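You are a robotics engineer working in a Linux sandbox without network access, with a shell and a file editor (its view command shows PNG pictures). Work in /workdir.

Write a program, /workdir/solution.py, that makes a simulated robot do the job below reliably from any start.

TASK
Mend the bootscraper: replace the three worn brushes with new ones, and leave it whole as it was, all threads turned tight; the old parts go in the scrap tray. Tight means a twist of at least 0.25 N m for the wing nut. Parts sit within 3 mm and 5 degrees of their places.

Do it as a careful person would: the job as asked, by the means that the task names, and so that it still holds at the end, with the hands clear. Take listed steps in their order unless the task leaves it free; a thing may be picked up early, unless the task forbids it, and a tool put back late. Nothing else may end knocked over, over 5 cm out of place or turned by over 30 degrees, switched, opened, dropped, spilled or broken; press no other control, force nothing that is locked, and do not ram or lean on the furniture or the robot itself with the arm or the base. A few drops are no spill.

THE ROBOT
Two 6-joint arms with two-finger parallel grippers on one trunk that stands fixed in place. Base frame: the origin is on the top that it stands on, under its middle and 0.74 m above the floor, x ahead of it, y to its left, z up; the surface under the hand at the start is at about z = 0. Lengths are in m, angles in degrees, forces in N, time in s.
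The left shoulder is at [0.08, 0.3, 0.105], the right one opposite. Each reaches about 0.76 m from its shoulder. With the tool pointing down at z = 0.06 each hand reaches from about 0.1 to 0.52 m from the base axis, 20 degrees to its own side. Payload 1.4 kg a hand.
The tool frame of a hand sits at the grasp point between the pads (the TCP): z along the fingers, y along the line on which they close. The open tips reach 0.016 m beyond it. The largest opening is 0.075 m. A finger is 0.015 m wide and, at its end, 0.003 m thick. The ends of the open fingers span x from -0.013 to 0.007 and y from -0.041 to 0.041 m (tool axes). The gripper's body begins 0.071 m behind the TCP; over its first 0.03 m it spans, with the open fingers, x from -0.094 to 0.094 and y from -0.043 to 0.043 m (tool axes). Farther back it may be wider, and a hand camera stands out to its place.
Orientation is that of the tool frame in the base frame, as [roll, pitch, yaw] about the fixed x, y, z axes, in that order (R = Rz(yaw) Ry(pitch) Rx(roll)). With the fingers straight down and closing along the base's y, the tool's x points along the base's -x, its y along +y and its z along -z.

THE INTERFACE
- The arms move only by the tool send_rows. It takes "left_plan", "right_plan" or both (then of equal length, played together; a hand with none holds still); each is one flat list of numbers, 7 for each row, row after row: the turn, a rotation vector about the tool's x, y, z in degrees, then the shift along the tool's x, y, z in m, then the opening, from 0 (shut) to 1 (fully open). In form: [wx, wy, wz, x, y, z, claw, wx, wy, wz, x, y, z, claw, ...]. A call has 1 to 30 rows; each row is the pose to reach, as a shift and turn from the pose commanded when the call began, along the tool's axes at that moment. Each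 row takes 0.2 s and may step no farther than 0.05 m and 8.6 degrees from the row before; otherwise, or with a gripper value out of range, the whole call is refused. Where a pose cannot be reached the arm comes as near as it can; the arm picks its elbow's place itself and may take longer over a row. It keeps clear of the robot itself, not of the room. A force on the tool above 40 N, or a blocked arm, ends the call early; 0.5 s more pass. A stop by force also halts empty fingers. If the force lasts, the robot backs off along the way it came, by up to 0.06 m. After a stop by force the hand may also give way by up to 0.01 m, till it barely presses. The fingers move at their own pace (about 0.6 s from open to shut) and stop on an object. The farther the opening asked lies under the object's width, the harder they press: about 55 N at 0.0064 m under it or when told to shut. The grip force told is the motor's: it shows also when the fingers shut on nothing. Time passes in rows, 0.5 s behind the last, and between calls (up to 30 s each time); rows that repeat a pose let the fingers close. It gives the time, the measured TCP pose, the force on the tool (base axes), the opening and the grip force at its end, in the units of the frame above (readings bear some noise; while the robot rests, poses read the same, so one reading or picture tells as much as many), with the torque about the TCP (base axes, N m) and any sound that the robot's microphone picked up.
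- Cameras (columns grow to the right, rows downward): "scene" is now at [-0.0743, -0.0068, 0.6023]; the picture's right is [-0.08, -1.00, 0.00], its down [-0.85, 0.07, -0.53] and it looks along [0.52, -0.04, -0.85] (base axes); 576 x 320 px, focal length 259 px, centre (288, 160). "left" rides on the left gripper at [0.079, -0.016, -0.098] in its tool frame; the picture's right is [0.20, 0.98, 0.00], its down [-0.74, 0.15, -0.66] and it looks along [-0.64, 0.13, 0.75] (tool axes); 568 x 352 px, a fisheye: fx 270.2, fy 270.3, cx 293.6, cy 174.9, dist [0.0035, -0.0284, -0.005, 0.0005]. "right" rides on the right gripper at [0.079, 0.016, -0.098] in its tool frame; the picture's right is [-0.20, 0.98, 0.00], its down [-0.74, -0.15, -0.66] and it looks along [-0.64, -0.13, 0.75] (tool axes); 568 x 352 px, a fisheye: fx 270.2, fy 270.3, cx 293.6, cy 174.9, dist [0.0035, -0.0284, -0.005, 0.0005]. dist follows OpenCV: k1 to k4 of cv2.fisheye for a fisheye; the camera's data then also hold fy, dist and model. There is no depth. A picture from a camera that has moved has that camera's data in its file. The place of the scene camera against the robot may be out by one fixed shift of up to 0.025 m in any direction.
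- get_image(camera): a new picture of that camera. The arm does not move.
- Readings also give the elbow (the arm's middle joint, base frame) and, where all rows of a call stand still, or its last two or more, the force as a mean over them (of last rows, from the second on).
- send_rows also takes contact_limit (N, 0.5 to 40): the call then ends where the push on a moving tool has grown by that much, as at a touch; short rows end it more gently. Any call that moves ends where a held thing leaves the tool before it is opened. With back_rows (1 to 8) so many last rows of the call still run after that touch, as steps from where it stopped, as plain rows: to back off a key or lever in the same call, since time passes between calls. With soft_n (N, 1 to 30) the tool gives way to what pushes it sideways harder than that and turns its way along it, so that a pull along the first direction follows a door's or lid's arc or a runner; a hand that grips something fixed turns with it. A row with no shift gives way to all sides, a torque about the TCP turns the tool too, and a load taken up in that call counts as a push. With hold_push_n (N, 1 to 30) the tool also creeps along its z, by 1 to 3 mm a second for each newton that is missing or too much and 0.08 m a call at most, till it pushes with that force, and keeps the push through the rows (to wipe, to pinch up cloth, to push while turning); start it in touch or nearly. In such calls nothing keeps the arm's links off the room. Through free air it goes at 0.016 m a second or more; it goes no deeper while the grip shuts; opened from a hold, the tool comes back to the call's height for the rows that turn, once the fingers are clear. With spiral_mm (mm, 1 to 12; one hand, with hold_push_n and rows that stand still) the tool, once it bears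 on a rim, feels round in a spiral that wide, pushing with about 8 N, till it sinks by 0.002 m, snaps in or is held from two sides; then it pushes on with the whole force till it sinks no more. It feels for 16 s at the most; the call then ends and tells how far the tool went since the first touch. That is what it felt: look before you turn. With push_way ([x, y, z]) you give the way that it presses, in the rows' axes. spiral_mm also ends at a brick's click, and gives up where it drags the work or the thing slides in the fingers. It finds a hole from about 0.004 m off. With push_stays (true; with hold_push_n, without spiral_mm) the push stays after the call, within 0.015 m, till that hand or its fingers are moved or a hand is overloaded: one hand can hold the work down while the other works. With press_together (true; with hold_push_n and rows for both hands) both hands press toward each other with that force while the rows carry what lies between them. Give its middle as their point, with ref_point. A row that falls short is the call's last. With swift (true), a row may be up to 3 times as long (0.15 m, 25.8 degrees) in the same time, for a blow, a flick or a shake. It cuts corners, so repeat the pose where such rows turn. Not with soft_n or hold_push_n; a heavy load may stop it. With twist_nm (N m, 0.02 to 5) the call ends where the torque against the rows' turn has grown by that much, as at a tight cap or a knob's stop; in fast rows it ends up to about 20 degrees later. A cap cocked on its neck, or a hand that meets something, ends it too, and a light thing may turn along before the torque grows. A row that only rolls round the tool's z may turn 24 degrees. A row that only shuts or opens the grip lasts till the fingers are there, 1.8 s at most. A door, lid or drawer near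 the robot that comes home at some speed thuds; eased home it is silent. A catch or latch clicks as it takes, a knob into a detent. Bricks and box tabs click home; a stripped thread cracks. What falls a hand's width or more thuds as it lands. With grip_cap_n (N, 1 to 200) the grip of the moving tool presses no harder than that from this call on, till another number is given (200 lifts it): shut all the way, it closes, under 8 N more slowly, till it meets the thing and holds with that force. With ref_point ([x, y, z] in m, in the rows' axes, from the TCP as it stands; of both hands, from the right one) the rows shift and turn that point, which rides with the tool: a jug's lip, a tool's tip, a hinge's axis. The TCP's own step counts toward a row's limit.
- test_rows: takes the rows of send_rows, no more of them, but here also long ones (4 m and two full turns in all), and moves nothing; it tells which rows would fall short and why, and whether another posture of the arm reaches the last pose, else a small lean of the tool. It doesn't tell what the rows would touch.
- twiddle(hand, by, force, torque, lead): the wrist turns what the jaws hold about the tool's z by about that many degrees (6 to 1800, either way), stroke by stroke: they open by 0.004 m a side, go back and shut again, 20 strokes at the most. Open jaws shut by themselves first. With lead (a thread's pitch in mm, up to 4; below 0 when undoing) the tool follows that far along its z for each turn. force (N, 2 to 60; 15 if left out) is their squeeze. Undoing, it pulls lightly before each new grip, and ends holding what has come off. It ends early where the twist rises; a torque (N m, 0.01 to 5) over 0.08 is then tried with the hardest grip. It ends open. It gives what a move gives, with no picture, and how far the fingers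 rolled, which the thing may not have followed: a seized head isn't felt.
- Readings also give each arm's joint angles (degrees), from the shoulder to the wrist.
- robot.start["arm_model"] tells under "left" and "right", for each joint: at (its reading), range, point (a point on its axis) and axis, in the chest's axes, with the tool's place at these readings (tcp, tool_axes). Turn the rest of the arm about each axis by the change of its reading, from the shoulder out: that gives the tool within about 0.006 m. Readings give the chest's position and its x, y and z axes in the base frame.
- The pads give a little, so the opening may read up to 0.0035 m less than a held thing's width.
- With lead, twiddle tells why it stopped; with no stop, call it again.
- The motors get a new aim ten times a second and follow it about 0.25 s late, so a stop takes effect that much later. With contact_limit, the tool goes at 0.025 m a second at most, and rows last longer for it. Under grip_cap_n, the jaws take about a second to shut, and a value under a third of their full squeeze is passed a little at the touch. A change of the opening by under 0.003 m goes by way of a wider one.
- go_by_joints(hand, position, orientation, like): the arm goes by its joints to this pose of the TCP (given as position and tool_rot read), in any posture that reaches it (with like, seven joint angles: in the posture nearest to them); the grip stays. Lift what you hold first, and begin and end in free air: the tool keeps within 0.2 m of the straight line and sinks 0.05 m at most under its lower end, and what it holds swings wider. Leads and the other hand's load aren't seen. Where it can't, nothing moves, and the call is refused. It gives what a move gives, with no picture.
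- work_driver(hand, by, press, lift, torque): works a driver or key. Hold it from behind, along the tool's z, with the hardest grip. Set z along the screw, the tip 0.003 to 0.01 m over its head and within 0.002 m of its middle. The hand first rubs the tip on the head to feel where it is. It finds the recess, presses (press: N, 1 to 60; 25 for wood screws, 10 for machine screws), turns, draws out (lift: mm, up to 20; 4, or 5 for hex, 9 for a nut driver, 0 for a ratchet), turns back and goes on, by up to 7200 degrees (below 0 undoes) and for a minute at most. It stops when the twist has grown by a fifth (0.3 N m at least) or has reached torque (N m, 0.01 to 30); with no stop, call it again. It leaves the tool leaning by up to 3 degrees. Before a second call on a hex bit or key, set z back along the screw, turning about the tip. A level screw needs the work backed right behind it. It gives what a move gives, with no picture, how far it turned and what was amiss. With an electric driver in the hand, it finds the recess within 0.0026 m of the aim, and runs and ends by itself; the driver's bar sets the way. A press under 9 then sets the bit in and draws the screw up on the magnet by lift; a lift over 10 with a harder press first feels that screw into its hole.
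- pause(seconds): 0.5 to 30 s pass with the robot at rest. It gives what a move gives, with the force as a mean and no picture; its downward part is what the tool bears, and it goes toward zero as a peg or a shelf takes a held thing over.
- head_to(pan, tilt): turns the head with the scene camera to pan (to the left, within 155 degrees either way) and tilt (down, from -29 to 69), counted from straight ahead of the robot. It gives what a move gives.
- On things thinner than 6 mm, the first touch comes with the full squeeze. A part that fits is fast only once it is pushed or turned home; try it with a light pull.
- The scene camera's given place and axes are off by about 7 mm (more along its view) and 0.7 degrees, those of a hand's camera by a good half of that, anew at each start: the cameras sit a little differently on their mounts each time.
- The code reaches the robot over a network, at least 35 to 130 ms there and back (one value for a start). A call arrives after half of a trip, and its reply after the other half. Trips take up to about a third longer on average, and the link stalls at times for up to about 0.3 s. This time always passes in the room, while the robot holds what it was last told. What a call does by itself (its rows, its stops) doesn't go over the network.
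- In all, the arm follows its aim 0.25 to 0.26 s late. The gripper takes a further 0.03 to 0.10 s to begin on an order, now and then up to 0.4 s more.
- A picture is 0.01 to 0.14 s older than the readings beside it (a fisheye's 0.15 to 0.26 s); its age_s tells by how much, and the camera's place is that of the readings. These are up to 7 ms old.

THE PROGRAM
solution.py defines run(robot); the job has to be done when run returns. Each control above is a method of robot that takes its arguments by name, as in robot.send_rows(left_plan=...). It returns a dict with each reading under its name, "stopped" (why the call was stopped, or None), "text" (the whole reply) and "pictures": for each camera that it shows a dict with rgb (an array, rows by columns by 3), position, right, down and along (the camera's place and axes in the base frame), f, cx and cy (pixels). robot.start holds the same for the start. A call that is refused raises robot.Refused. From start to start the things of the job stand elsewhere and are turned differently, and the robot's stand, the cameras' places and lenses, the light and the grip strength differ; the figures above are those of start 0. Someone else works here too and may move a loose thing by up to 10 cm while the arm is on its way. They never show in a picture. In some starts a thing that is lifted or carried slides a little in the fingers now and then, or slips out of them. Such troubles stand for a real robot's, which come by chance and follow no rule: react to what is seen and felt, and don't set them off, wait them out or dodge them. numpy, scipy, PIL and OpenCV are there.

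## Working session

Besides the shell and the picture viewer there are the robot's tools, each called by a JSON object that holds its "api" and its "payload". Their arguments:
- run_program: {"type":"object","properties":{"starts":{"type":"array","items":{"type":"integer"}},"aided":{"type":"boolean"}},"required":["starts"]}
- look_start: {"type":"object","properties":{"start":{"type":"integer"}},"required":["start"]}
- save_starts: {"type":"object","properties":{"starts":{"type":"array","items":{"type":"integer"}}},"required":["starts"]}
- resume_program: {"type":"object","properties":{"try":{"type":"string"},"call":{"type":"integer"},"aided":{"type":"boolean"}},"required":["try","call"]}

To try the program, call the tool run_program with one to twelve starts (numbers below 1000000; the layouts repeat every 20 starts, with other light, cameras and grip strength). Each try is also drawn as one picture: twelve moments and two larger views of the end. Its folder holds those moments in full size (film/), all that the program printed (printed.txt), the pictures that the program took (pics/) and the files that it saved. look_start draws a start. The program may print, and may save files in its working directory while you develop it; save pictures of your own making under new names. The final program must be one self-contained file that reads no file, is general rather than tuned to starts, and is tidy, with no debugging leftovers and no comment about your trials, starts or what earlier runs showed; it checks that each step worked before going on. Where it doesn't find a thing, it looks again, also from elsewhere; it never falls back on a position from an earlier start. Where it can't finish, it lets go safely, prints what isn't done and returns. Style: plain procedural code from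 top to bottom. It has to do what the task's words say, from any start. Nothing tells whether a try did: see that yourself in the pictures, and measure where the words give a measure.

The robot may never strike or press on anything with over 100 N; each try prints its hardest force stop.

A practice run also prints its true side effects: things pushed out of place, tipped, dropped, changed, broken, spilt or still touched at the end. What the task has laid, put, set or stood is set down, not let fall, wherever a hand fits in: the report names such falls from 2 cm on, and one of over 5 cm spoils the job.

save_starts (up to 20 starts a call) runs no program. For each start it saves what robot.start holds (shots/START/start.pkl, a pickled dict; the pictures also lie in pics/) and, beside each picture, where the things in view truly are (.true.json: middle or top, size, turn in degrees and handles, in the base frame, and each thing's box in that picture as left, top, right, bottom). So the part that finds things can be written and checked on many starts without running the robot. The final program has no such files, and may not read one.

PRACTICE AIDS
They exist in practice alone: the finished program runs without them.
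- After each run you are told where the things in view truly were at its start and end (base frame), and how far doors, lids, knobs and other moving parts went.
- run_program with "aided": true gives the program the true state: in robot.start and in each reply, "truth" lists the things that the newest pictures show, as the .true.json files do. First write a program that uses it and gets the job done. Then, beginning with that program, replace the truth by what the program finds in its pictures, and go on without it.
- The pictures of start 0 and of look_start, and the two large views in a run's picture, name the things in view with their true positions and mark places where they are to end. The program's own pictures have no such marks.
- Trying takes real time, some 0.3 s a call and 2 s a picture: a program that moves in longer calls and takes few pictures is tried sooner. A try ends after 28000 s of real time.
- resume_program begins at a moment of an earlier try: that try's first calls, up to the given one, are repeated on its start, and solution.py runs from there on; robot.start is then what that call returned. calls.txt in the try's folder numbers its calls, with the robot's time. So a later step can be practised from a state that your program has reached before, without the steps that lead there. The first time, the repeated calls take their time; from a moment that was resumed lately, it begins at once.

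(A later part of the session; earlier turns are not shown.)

```bash
cd /workdir/dev; cat h_job.py
```

```text
# ---------------------------------------------------------------- the wing nuts

NUT_GRIP = grip_pose(NUT, 0, 0, 10)
STOP_TWIST, TIGHT_TWIST = 0.45, 0.5    # N m as read; the joints' friction is part of it, hence well over 0.25


def nut_at(side, height, yaw):
    """The pose of a nut this far up its stud, with its wings along yaw."""
    return shift(*(place("base") @ NUT_SEATS[side])[:3, 3] + [0, 0, height]) @ turn(z=yaw)


def turn_hand(arm, side, height, start, end, lead=0.0, step=16, opening=None, **options):
    """Turn the hand round the stud from one yaw to another, rising by lead for each turn."""
    yaws = np.linspace(start, end, int(abs(end - start) / step) + 2)[1:]
    return follow(arm, [nut_at(side, height + lead * (yaw - start) / 360, yaw) @ NUT_GRIP for yaw in yaws],
                  opening, swift=step > 8, **options)


def grip_nut(side, height):
    """Take a nut on its stud by the hub, with the nearer hand. Returns the arm and the yaw of the wings."""
    arm = nearer_arm(nut_at(side, 0, 0))
    out = bearing(arm, nut_at(side, 0, 0))
    yaw = out + wrap(heading(place(side + " wing nut")) - out, 180)
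    for _ in range(7):
        try:
            find(arm, "base", nut_at(side, height, out) @ NUT_GRIP, OPEN)
            travel(arm, nut_at(side, height + NUT["hover"], yaw) @ NUT_GRIP)
            check_place(arm, "base")
            go(arm, nut_at(side, height, yaw) @ NUT_GRIP, step=0.01)
            grip(arm, 0)
            if holds(arm, NUT["width"] - 0.001):
                return arm, yaw
            if height and holds(arm, STUD_WIDTH, 0.002):
                lose_track(side + " wing nut")
                break
            yaw = out + wrap(yaw + 60 - out, 180)
            raise Trouble("the fingers did not close on the hub of the %s wing nut" % side)
        except Trouble as trouble:
            recover(trouble)
    raise Trouble("the %s wing nut cannot be gripped on its stud" % side)


def regrip(arm, side, height, start, end, look):
    """Open, turn back by half a turn and close on the hub again."""
    grip(arm, OPEN)
    turn_hand(arm, side, height, start, end)
    if look:
        doubt("base", 0.001, 0.3)
        see(photo(arm), "base", 0.75)
        go(arm, nut_at(side, height, end) @ NUT_GRIP)
    grip(arm, 0)
    return holds(arm, NUT["width"] - 0.001)


def unscrew(side):
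    """Undo a nut by half turns under a light pull, till it comes up in the fingers."""
    name, height = side + " wing nut", 0.0
    S["things"][name]["tight"] = False
    arm, yaw = grip_nut(side, height)
    out = bearing(arm, nut_at(side, 0, 0))
    for stroke in range(24):
        before = tool(arm)[2, 3]
        turn_hand(arm, side, height, yaw, out + 90, PITCH, 16 if stroke else 8, press=-4 if stroke else 0)
        height = min(height + PITCH * (out + 90 - yaw) / 360, THREAD)
        S["things"][name]["seat"] = inv(place("base")) @ nut_at(side, height, out + 90)
        note_truth(name)  #D
        log("  rose %.1f h %.1f" % (1000 * (tool(arm)[2, 3] - before), 1000 * height))  #D
        if tool(arm)[2, 3] > before + 0.0035:
            S["things"][name].update(host=arm["name"], seat=inv(NUT_GRIP), misses=0)
            arm.update({"load": S["things"][name], "held gap": arm["gap"]})
            return lift(arm, NUT["entry"])
        yaw = out - 90
        if not regrip(arm, side, height, out + 90, yaw, stroke % 3 == 0):
            recover(Trouble("the fingers missed the hub of the " + name))
            arm, yaw = grip_nut(side, height)
    raise Missing("the %s does not come off" % name)


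def tighten(side):
    """Run a nut down by half turns under a light push. Returns whether it got tight at the thread's end."""
    name, height = side + " wing nut", THREAD
    arm, yaw = grip_nut(side, height)
    out = bearing(arm, nut_at(side, 0, 0))
    for stroke in range(24):
        step = 16 if height > PITCH else 6.5
        stopped = turn_hand(arm, side, height, yaw, out - 90, PITCH, step, press=2, twist_nm=STOP_TWIST)
        end = out + wrap(heading(tool(arm) @ turn(y=180)) - out)
        height = max(height + PITCH * (end - yaw) / 360, 0)
        S["things"][name]["seat"] = inv(place("base")) @ nut_at(side, height, end)
        note_truth(name)  #D
        if stopped:
            follow(arm, [nut_at(side, height, end - more) @ NUT_GRIP for more in (3, 6, 9, 9)])
            twist = arm["moment"][2]
            log("  TWIST", twist, "h %.1f" % (1000 * height))  #D
            note_truth(name)  #D
            go(arm, tool(arm))
            if twist > TIGHT_TWIST:
                break
        yaw = end + 180 if end < out - 80 else end
        if not regrip(arm, side, height, end, yaw, stroke % 3 == 0):
            recover(Trouble("the fingers missed the hub of the " + name))
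            arm, yaw = grip_nut(side, height)
    else:
        height = THREAD
    grip(arm, OPEN)
    go(arm, shift(z=0.03) @ tool(arm))
    return height < THREAD / 2


def take_off_nut(side):
    """Undo a nut and put it aside. If it falls where no hand gets at it, that is seen to once the base is bare."""
    name = side + " wing nut"
    try:
        unscrew(side)
    except Trouble as trouble:
        recover(trouble)
    if S["things"][name]["host"] == "base":
        raise Missing("the %s could not be undone" % name)
    try:
        bring(name)
    except Missing as why:
        if S["things"][name]["host"] in SIDE:
            raise
        print("For later:", why)
        log("LATER", why)  #D
        lose_track(name)


def put_on_nut(side):
    """Set a nut on its stud and turn it tight. If it does not run down, take it off and begin again."""
    name, stud = side + " wing nut", place("base") @ NUT_SEATS[side]
    for _ in range(3):
        bring(name, "base", [inv(place("base")) @ nut_at(side, THREAD, bearing(nearer_arm(stud), stud) + 20)])
        try:
            if tighten(side):
                S["things"][name]["tight"] = True
                return
            unscrew(side)
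        except Trouble as trouble:
            if S["things"][name]["host"] == "base":
                lose_track(name)
            recover(trouble)
    raise Missing("the %s does not get tight" % name)


# ---------------------------------------------------------------- the job

def left_to_do():
    """The steps of the job that are not done, in words."""
    goals = {"worn brush": "tray", "new brush": "base", "side brush": "base"}
    steps = ["the %s is not %s" % (name, "in the tray" if goals[thing["kind"]] == "tray" else "on the base")
             for name, thing in S["things"].items() if thing["host"] != goals.get(thing["kind"], thing["host"])]
    steps += ["the %s is not tightened" % name for name, thing in S["things"].items()
              if thing["kind"] == "nut" and not thing["tight"]]
    return steps or ["no brush is replaced"]


def withdraw(arm):
    """Put down what the hand still holds, on a free spot or else where it is, and move the hand out of the way."""
    for step in stand_up, lower_load, go_home:
        try:
            if arm["load"] or step is go_home:
                step(arm)
        except (Trouble, Missing, S["robot"].Refused) as why:
            print("The %s hand is hindered:" % arm["name"], why)
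            log("STAYS", why)  #D


def lower_load(arm):
    """Lower the held thing till it bears on whatever is under it, and let go."""
    lowest = apply(tool(arm), bulk(arm, arm["gap"]))[:, 2].min()
    go(arm, shift(z=-lowest) @ tool(arm), step=0.01, contact_limit=8)
    let_go(arm)
    go(arm, shift(z=0.05) @ tool(arm))


def take_off_sides():
    for side in "right", "left":
        if side + " wing nut" in hosted("base"):
            take_off_nut(side)
        if side + " side brush" in hosted("base"):
            bring(side + " side brush")


def assemble():
    """Fetch what has fallen, and fit the bare base in the leaflet's order: new brushes, side brushes, nuts."""
    for name in [name for name, thing in S["things"].items() if thing["lost"]]:
        bring(name)
    for seat in SOLE_SEATS[::-1]:
        loose = [name for name in hosted(None) if name.startswith("new brush")]
        bring(min(loose, key=lambda name: norm(place(name)[:2, 3])), "base", [seat])
    for side in "left", "right":
        bring(side + " side brush", "base", [SIDE_SEATS[side]])
    for side in "right", "left":
        put_on_nut(side)


def assemble_again(why):
    """If a nut has fallen in among the brushes, take them all off to get at it, and begin again."""
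    fallen = [name for name in hosted(None) if S["things"][name]["kind"] == "nut" and over_base(place(name))]
    if not fallen or any(arm["load"] for arm in S["arms"].values()):
        raise why
    recover(why)
    for name in fallen:
        lose_track(name)
    take_off_sides()
    for name in hosted("base"):
        bring(name)
    assemble()


def run(robot):
    begin(robot)
    try:
        survey()
        take_off_sides()
        for k, seat in enumerate(TRAY_SEATS):
            bring("worn brush %d" % (k + 1), "tray", [seat])
        try:
            assemble()
        except Missing as why:
            assemble_again(why)
        print("Done: the new brushes are in, both wing nuts are tight, and the worn brushes are in the tray.")
        log("DONE")  #D
    except (Trouble, Missing, robot.Refused) as why:
        print("Stopped, because %s. Not done: %s." % (why, "; ".join(left_to_do())))
        log("NOT DONE", why)  #D
    for arm in sorted(S["arms"].values(), key=lambda arm: not arm["load"]):
        withdraw(arm)
```

```bash
cd /workdir/dev; cat f_search.py; cat c_parts.py
```

```text
# ---------------------------------------------------------------- searching for a part that fell

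LOOKALIKES = {WOOD: (WOOD, WORN, UNKNOWN), BROWN: (WOOD, WORN, UNKNOWN), GREEN: (GREEN,), DARK: (DARK, WORN, UNKNOWN),
              STEEL: (DARK, UNKNOWN)}


def corners_of(thing):
    return np.concatenate([corners for corners, _ in thing["solids"]])


def size_of(thing):
    """The middle of a part, half its height and half its length."""
    low, high = corners_of(thing).min(0), corners_of(thing).max(0)
    return (low + high) / 2, (high - low)[2] / 2, high[0]


def skin(thing, count, random):
    """Points evenly spread over a part's surface, counted from its middle: points, normals, colours."""
    hulls, samples = [ConvexHull(corners) for corners, _ in thing["solids"]], []
    for hull, (corners, colour) in zip(hulls, thing["solids"]):
        faces = corners[hull.simplices]
        areas = np.cumsum(norm(np.cross(faces[:, 1] - faces[:, 0], faces[:, 2] - faces[:, 0]), axis=1) / 2)
        chosen = np.searchsorted(areas, np.arange(0, hull.area * 0.999, sum(h.area for h in hulls) / count))
        points = (random.dirichlet([1, 1, 1], len(chosen))[:, :, None] * faces[chosen]).sum(1)
        normals = hull.equations[chosen, :3]
        raised = np.c_[points + 1e-4 * normals, np.ones(len(points))]
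        outside = np.all([(raised @ h.equations.T).max(1) > 0 for h in hulls], 0)
        bore = (colour == STEEL) & (norm(points[:, :2], axis=1) < 0.0042)
        samples.append(np.c_[points, normals, np.full(len(points), colour)][outside & ~bore])
    points, normals, colours = np.split(np.concatenate(samples).astype(np.float32), [3, 6], 1)
    return points - size_of(thing)[0].astype(np.float32), normals, colours[:, 0].astype(int)


def evidence(pic, name, centre):
    """Add to a picture how far off the known things are, and where it shows the part's colours (1) or not (-1)."""
    height, width = pic["hidden"].shape
    uv = np.stack(np.meshgrid(np.arange(0.5, width, 2), np.arange(0.5, height, 2)), -1).reshape(-1, 2)
    scene = [(inv(eye(pic)) @ T, boxes) for T, boxes in [*obstacles(), (place("base"), LEAFLET)]]
    depth, expected = (v.reshape(height // 2, -1).repeat(2, 0).repeat(2, 1) for v in cast(scene, rays(pic, uv)))
    distance = norm(eye(pic)[:3, 3] - centre)
    gains = np.zeros((UNKNOWN, height, width), np.float32)
    for _, colour in S["things"][name]["solids"]:
        shown, alike = pic["maps"][colour], np.isin(expected, LOOKALIKES[colour]).astype(np.uint8)
        if colour == STEEL:
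            shown = cv2.morphologyEx(shown, cv2.MORPH_TOPHAT, np.ones([int(0.022 * pic["f"] / distance)] * 2))
            shown *= 1 - cv2.dilate(pic["maps"][BLUE], np.ones((7, 7)))
        gains[colour] = (shown * (2 - cv2.dilate(alike, np.ones((5, 5)))) - 1) * ~pic["hidden"]
    gains[:, [0, -1]] = gains[:, :, [0, -1]] = 0
    return dict(pic, camera=eye(pic), depth=depth, gains=gains, distance=distance)


def look_up(pic, X):
    """The rows and columns of points in the camera's frame, and whether nothing known hides them."""
    u, v = np.clip(pixels(pic, X.reshape(-1, 3)) + 0.5, 0, np.array(pic["depth"].shape[::-1]) - 1).astype(int).T
    v, u = v.reshape(X.shape[:-1]), u.reshape(X.shape[:-1])
    return v, u, pic["depth"][v, u] > norm(X, axis=-1) - 0.006


def hunches(pics, name, centre, radius):
    """Points on the table and the things where the pictures show most of a part's colours: values, points."""
    thing = S["things"][name]
    half, colours = size_of(thing)[1], [colour for _, colour in thing["solids"] if colour != DARK]
    x, y = np.meshgrid(centre[0] + ticks(radius, half / 6), centre[1] + ticks(radius, half / 6))
    points = np.stack([x, y, 0 * x], -1)
    ground = relief()[tuple(np.moveaxis(cells(points), -1, 0)[::-1])]
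    points[..., 2] = ground + half
    shown, count = 0, 0.3
    for pic in pics:
        v, u, seen = look_up(pic, apply(inv(pic["camera"]), points))
        gain = pic["gains"][colours].max(0)[v, u] * seen
        shown, count = shown + gain.clip(0, 1), count + np.abs(gain)
    values = cv2.GaussianBlur((shown / count) ** 2, (0, 0), 3)
    ok = (ground < 0.11) & (x > -0.04) & (x < 0.65)
    return values[ok], points[ok]


def rate(pics, ground, poses, points, normals, colours):
    """For each pose of a part, how much of it the pictures show, less what they deny and less if it does not rest.

    Steel shows where it mirrors the sky."""
    total = 0
    for pic in pics:
        T = (inv(pic["camera"]) @ poses).astype(np.float32)
        X, outward = spread(T, points), normals @ T[:, :3, :3].transpose(0, 2, 1)
        distance = norm(X, axis=2)
        facing = np.maximum(-(X * outward).sum(2) / distance, 0)
        up = pic["camera"][2, :3].astype(np.float32)
        shows = (colours != STEEL) | (X @ up / distance + 2 * facing * (outward @ up) > 0)
        v, u, seen = look_up(pic, X)
        total += (pic["gains"][colours, v, u] * seen * shows * facing * (pic["distance"] / distance) ** 2).mean(1)
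    X = spread(poses, points)
    x, y = np.moveaxis(cells(X), -1, 0)
    sunk, raised = -X[..., 2].min(1), poses[:, 2, 3] - ground[y, x].max(1) - points[:, 2].max()
    return 4 * total / len(pics) - 20 * np.maximum(sunk - 0.002, 0) - 15 * np.maximum(raised - 0.003, 0)


def locate(pics, name, centre, radius):
    """The best rating that a part gets from these pictures, any way up, and its pose then."""
    thing, random, ground = S["things"][name], np.random.default_rng(0), relief()
    (middle, half, length), pics = size_of(thing), [evidence(pic, name, centre) for pic in pics]
    values, points = hunches(pics, name, centre, radius)
    count, odds = 6000, values ** 3 + 1e-12
    angles = np.c_[random.uniform(0, 360, count), random.normal(0, 10, count), random.uniform(0, 360, count)]
    poses = np.tile(np.eye(4), (count, 1, 1))
    poses[:, :3, :3] = Rotation.from_euler("xyz", angles, degrees=True).as_matrix()
    poses[:, :3, 3] = points[random.choice(len(points), count, p=odds / odds.sum())]
    poses = poses[np.argsort(-rate(pics, ground, poses, *skin(thing, 150, random)))]
    rounds = [(60, 200, 1)] * 4 + [(30, 300, 0.5)] * 4 + [(10, 800, 0.25)] * 4 + [(3, 2500, 0.1)] * 5
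    for kept, samples, scale in rounds:
        steps = random.normal(0, scale, (kept, 30, 6)) * np.r_[0.4 * length, half, half, 1, [half / length] * 2] / 2
        steps *= random.random((kept, 30, 6)) < 0.5
        steps[:, :4] = np.outer([0, 1, 2, 3], [0, 0, 0, np.pi / 2, 0, 0])
        steps[:, 4:6] = [0, 0, 0, 0, np.pi, 0], [0, 0, 0, 0, 0, np.pi]
        tried = np.array([[T @ nudge(step) for step in row] for T, row in zip(poses, steps)])
        ratings = rate(pics, ground, tried.reshape(-1, 4, 4), *skin(thing, samples, random)).reshape(kept, -1)
        poses = tried[range(kept), ratings.argmax(1)][np.argsort(-ratings.max(1))]
    return ratings.max(), poses[0] @ shift(*-middle)


def true_roll(pics, name, T):
    """A side brush's pose, rolled from T till its outline matches best: its ways of lying cover much the same area."""
    middle, covariance, results = shift(*size_of(SIDE_BRUSH)[0]), np.diag(np.r_[[0.005] * 3, 0.05, 0.03, 0.04] ** 2), []
    for guess in (T @ middle @ turn(x=roll) @ inv(middle) for roll in range(-45, 46, 15)):
        matches = [fit(pic, inv(eye(pic)) @ guess, covariance, *features(pic, name)) for pic in pics]
        change = np.mean([unnudge(inv(guess) @ eye(pic) @ match[0]) for pic, match in zip(pics, matches)], 0)
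        results.append((sum(match[2] for match in matches), guess @ nudge(change)))
    return max(results, key=lambda result: result[0])[1]


def close_ups(centre, length):
    """Pictures from several sides of a part that lies at centre."""
    sky, points, pics = skyline(), hand_points(OPEN), []
    for arm in sorted(S["arms"].values(), key=lambda arm: reach(arm, shift(*centre))):
        for aside in (-50, 0, 50) if len(pics) < 2 else ():
            facing = shift(*centre) @ turn(z=bearing(arm, shift(*centre)) + aside)
            for lean in 5, 15, 25, 35, -10:
                T = facing @ turn(y=-lean) @ down(-0.3 * length, 0, 0.03 + length)
                T = shift(z=np.clip(lack_of_height(sky, [T], points)[0], 0, 0.1)) @ T
                if can_look(arm, T, sky, points) and within_reach(arm, [T]) and allowed(arm, [T]):
                    travel(arm, T, OPEN)
                    pics.append(photo(arm))
                    see(pics[-1], "base", 0.7)
                    break
    return pics


def inspect(name, centre):
    """Look closely at a place, and again if the part shows off to one side. Returns its rating and pose."""
    (middle, _, length), found = size_of(S["things"][name]), (0.0, None)
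    for _ in range(2):
        pics = close_ups(centre, length)
        found = locate(pics, name, centre, 0.08 + length) if pics else found
        if pics and S["things"][name]["kind"] == "side brush" and 25 < tilt_of(found[1]) < 155:
            found = found[0], true_roll(pics, name, found[1])
        log("  INSPECT", name, (1000 * centre).round(), len(pics), "rating %.2f" % found[0], *([(1000 * apply(found[1], middle)).round(), "yaw %.0f tilt %.0f" % (heading(found[1]), tilt_of(found[1]))] if pics else []))  #D
        if found[0] < 0.08 or norm(apply(found[1], middle) - centre) < 0.02 + length / 4:
            break
        centre = apply(found[1], middle)
    return found


def guesses(name):
    """Ever more places where a lost part may lie, beginning under the place where it last was."""
    middle, half, _ = size_of(S["things"][name])
    was = apply(place(name), middle)
    was[2] = min(relief()[tuple(cells(was)[::-1])], SIDE_TOP) + half
    tried = [was]
    yield was
    for pic in views(was[:2]):
        values, points = hunches([evidence(pic, name, was)], name, was, 0.45)
        values /= 1 + (norm(points - was, axis=1) / 0.3) ** 2
        for least in 0.06, 0.2:
            values *= np.min([norm((points - other)[:, :2], axis=1) for other in tried], 0) > 0.05
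            log("  hunch %.2f" % values.max(), (1000 * points[values.argmax()]).round())  #D
            if values.max() > least:
                tried.append(points[values.argmax()])
                yield tried[-1]


def seat_at(thing, T):
    """The seat on the base that a part found at T is in, or None."""
    middle = size_of(thing)[0]
    for seat in ways_round(thing, SEATS[thing["kind"]]):
        there = place("base") @ seat
        if (norm(apply(T, middle) - apply(there, middle)) < 0.01 and T[:3, 0] @ there[:3, 0] > 0.995
                and (tilt_of(T) < 25 or thing["kind"] == "worn brush")):
            return seat
    return None


def search(name):
    """Find a lost part, and note whether it is back in a seat, stands on the table or lies askew."""
    thing, rating, T = S["things"][name], 0.0, None
    for centre in guesses(name):
        rating, T = max((rating, T), inspect(name, centre), key=lambda found: found[0])
        if rating > min(0.15 + 0.05 * thing["misses"], 0.35) or rating > 0.15 and seat_at(thing, T) is not None:
            break
    if rating < 0.12:
        raise Missing("the %s is nowhere to be seen" % name)
    if thing["kind"] == "worn brush":
        middle = shift(*size_of(thing)[0])
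        T = min((T @ middle @ turn(x=roll) @ inv(middle) for roll in (0, 90, 180, 270)), key=tilt_of)
    if thing["kind"] == "nut" and abs(T[2, 0]) < 0.5 < abs(T[2, 1]):
        T = T @ turn(z=-np.degrees(np.arctan(T[2, 0] / T[2, 1])))
    middle, half, _ = size_of(thing)
    stands = abs(apply(T, middle)[2] - half) < 0.008 and tilt_of(T) < 25 and thing["misses"] < 3
    level = shift(*apply(T, middle)[:2]) @ turn(z=heading(T)) @ shift(*-middle[:2])
    put(name, level if stands else T, 0.002, 2)
    thing.update(lost=False, askew=not stands)
    if seat_at(thing, T) is not None:
        thing.update(host="base", seat=seat_at(thing, T), askew=False)
    log("  FOUND", name, "rating %.2f" % rating, "host", thing["host"], "askew", thing["askew"], "tilt %.0f" % tilt_of(T))  #D
    note_truth(name)  #D



# ---------------------------------------------------------------- the parts
# Each part has x along its length, and its origin under its middle or its hole.
# boxes, solids: its shape             sharp: whether its outline always shows
# marks: what to search for            least: the score at which it counts as spotted
# period: the turn after which it looks the same
# entry: how far it sinks into its seat
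# way_in: shifts (mm), roll and pitch on its way there, which let the seat's sides guide it
# tries: shifts (mm, ahead of the hand and to its left) for feeling it onto a stud
# slides: how far it may have slid down in the fingers; the rest tells how it is held.

STUD_Y, STUD_TOP, STUD_WIDTH, PITCH, THREAD, SIDE_TOP, RAIL = 0.1015, 0.099, 0.0095, 0.00125, 0.008, 0.086, 0.014
SOLE_GRIP = dict(period=180, entry=0.014, width=0.04, opening=0.05, weight=1.0, middle=0.0, height=0.0085,
                 leans=(10, 20, 0, 30), offsets=(0, 0.02, -0.02, 0.035, -0.035, 0.06, -0.06), hover=0.05, tries=[])
BASE = dict(kind="base", sharp=True, period=180, least=0.2,
            marks=[box((-0.105, 0.105), (-0.135, 0.135), (0.007, 0.007), BLUE)],
            boxes=[box((-0.1047, 0.1047), (-0.1347, 0.1347), (0.0017, 0.0077), BLUE, 0.003)]
            + [part for T in (turn(), turn(z=180)) for part in moved(T, [
                box((-0.095, 0.095), (0.115, 0.119), (0.008, 0.036), BLUE, 0.001),
                box((-0.095, 0.095), (0.093, 0.115), (0.008, 0.022), BLUE),
                box((-0.086, 0.086), (0.05, 0.093), (0.008, 0.017), BLUE),
                box((-0.004, 0.004), (STUD_Y - 0.004, STUD_Y + 0.004), (0.008, STUD_TOP), UNKNOWN)])])
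TRAY = dict(kind="tray", sharp=True, period=90, least=0.2,
            marks=[box((-0.11, 0.11), (-0.11, 0.11), (0.004, 0.03), RED)],
            boxes=[box((-0.108, 0.108), (-0.108, 0.108), (0, 0.004), RED)]
            + [part for yaw in (0, 90, 180, 270) for part in moved(turn(z=yaw), [
                box((-0.11, 0.11), (0.106, 0.11), (0, 0.035), RED, 0.001)])])
NEW_BRUSH = dict(SOLE_GRIP, kind="new brush", sharp=True,
                 marks=[box((-0.072, 0.072), (-0.017, 0.017), (0.022, 0.036), GREEN)],
                 way_in=[(-5, -4.5, 18, 8, 3.5), (-5, -4.5, 6, 8, 3.5), (3, -4.5, 6, 8, 3.5), (3, -4.5, 4, 8, 0),
                         (1, 3, 4, 8, 0), (1, 3, 1, 0, 0)], slides=(0, -0.003, 0.003, 0.006, 0.009),
                 boxes=[box((-0.092, 0.092), (-0.02, 0.02), (0, 0.014), WOOD, 0.0015),
                        box((-0.073, 0.073), (-0.018, 0.018), (0.014, 0.038), GREEN)])
WORN_BRUSH = dict(SOLE_GRIP, kind="worn brush", sharp=False, way_in=[], slides=(),
                  marks=[box((-0.085, 0.085), (-0.02, 0.02), (0.01, 0.03), WORN)],
                  boxes=[box((-0.092, 0.092), (-0.02, 0.02), (0, 0.014), WORN, 0.0015),
                         box((-0.076, 0.076), (-0.02, 0.02), (0.014, 0.038), UNKNOWN)])
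SIDE_BRUSH = dict(kind="side brush", sharp=True, period=360, entry=STUD_TOP - 0.022, width=0.056, opening=0.075,
                  weight=2.5, middle=-0.016, height=0.035, leans=(15, 20, 25, 30), offsets=(0, -0.02), hover=0.05,
                  way_in=[], slides=(0, 0.015, 0.03), tries=honeycomb(2, 2.4)[:23],
                  marks=[box((-0.088, 0.088), (-0.024, 0.012), (0.064, 0.064), WOOD),
                         box((-0.08, 0.08), (-0.044, -0.024), (0.06, 0.06), DARK)],
                  boxes=[box((-0.088, 0.088), (-0.024, 0.012), (0, 0.064), WOOD, 0.0016),
                         box((-0.08, 0.08), (-0.044, -0.024), (0.024, 0.062), DARK)])
NUT = dict(kind="nut", sharp=False, period=180, entry=STUD_TOP - SIDE_TOP - THREAD, width=0.0165, opening=0.075,
           weight=0.2, middle=0.0, height=0.009, leans=(10, 15, 20), offsets=(0,), hover=0.03, marks=[], way_in=[],
           slides=(), tries=[(x - 2, y) for x, y in honeycomb(2.6, 1.6)[:21]],
           boxes=[box((-0.02, 0.02), (-0.012, 0.012), (0, 0.022), UNKNOWN)])

WING = np.array([(7.5, 1.5), (11, 1.5), (20, 15), (19.5, 20), (16.5, 22), (13, 20.5), (7.5, 11)]) / 1000
HUB = np.array([(0.0083 * np.cos(a), 0.0083 * np.sin(a), z) for a in rad(range(0, 360, 30)) for z in (0, HUB_TOP)])
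WINGS = [np.array([(side * x, y, z) for x, z in WING for y in (-0.0018, 0.0018)]) for side in (-1, 1)]
NUT["solids"] = [(corners, STEEL) for corners in (*WINGS, HUB)]
for brush in NEW_BRUSH, WORN_BRUSH, SIDE_BRUSH:
    brush["solids"] = [(cloud([b], 9), BROWN if brush is WORN_BRUSH else b[2]) for b in brush["boxes"]]

SOLE_SEATS = [shift(x, 0, 0.008) @ turn(z=90) for x in (-0.062, 0, 0.062)]
SIDE_SEATS = {"left": shift(0, STUD_Y, 0.022), "right": shift(0, -STUD_Y, 0.022) @ turn(z=180)}
NUT_SEATS = {"left": shift(0, STUD_Y, SIDE_TOP) @ turn(z=90), "right": shift(0, -STUD_Y, SIDE_TOP) @ turn(z=90)}
TRAY_SEATS = [shift(0, y, 0.004) for y in (-0.062, 0, 0.062)]
SEATS = {"new brush": SOLE_SEATS, "worn brush": SOLE_SEATS, "side brush": SIDE_SEATS.values(), "nut": []}

# Shifts away from the rail (mm) and turns about the stud, for feeling a side brush down behind its rail.
PAST_RAIL = [(1.5, 0), (2, 1.2), (2, -1.2), (3.5, 0), (2, 2.4), (2, -2.4), (4, 1.2), (4, -1.2), (0, 0),
             (2, 3.6), (2, -3.6)]
```

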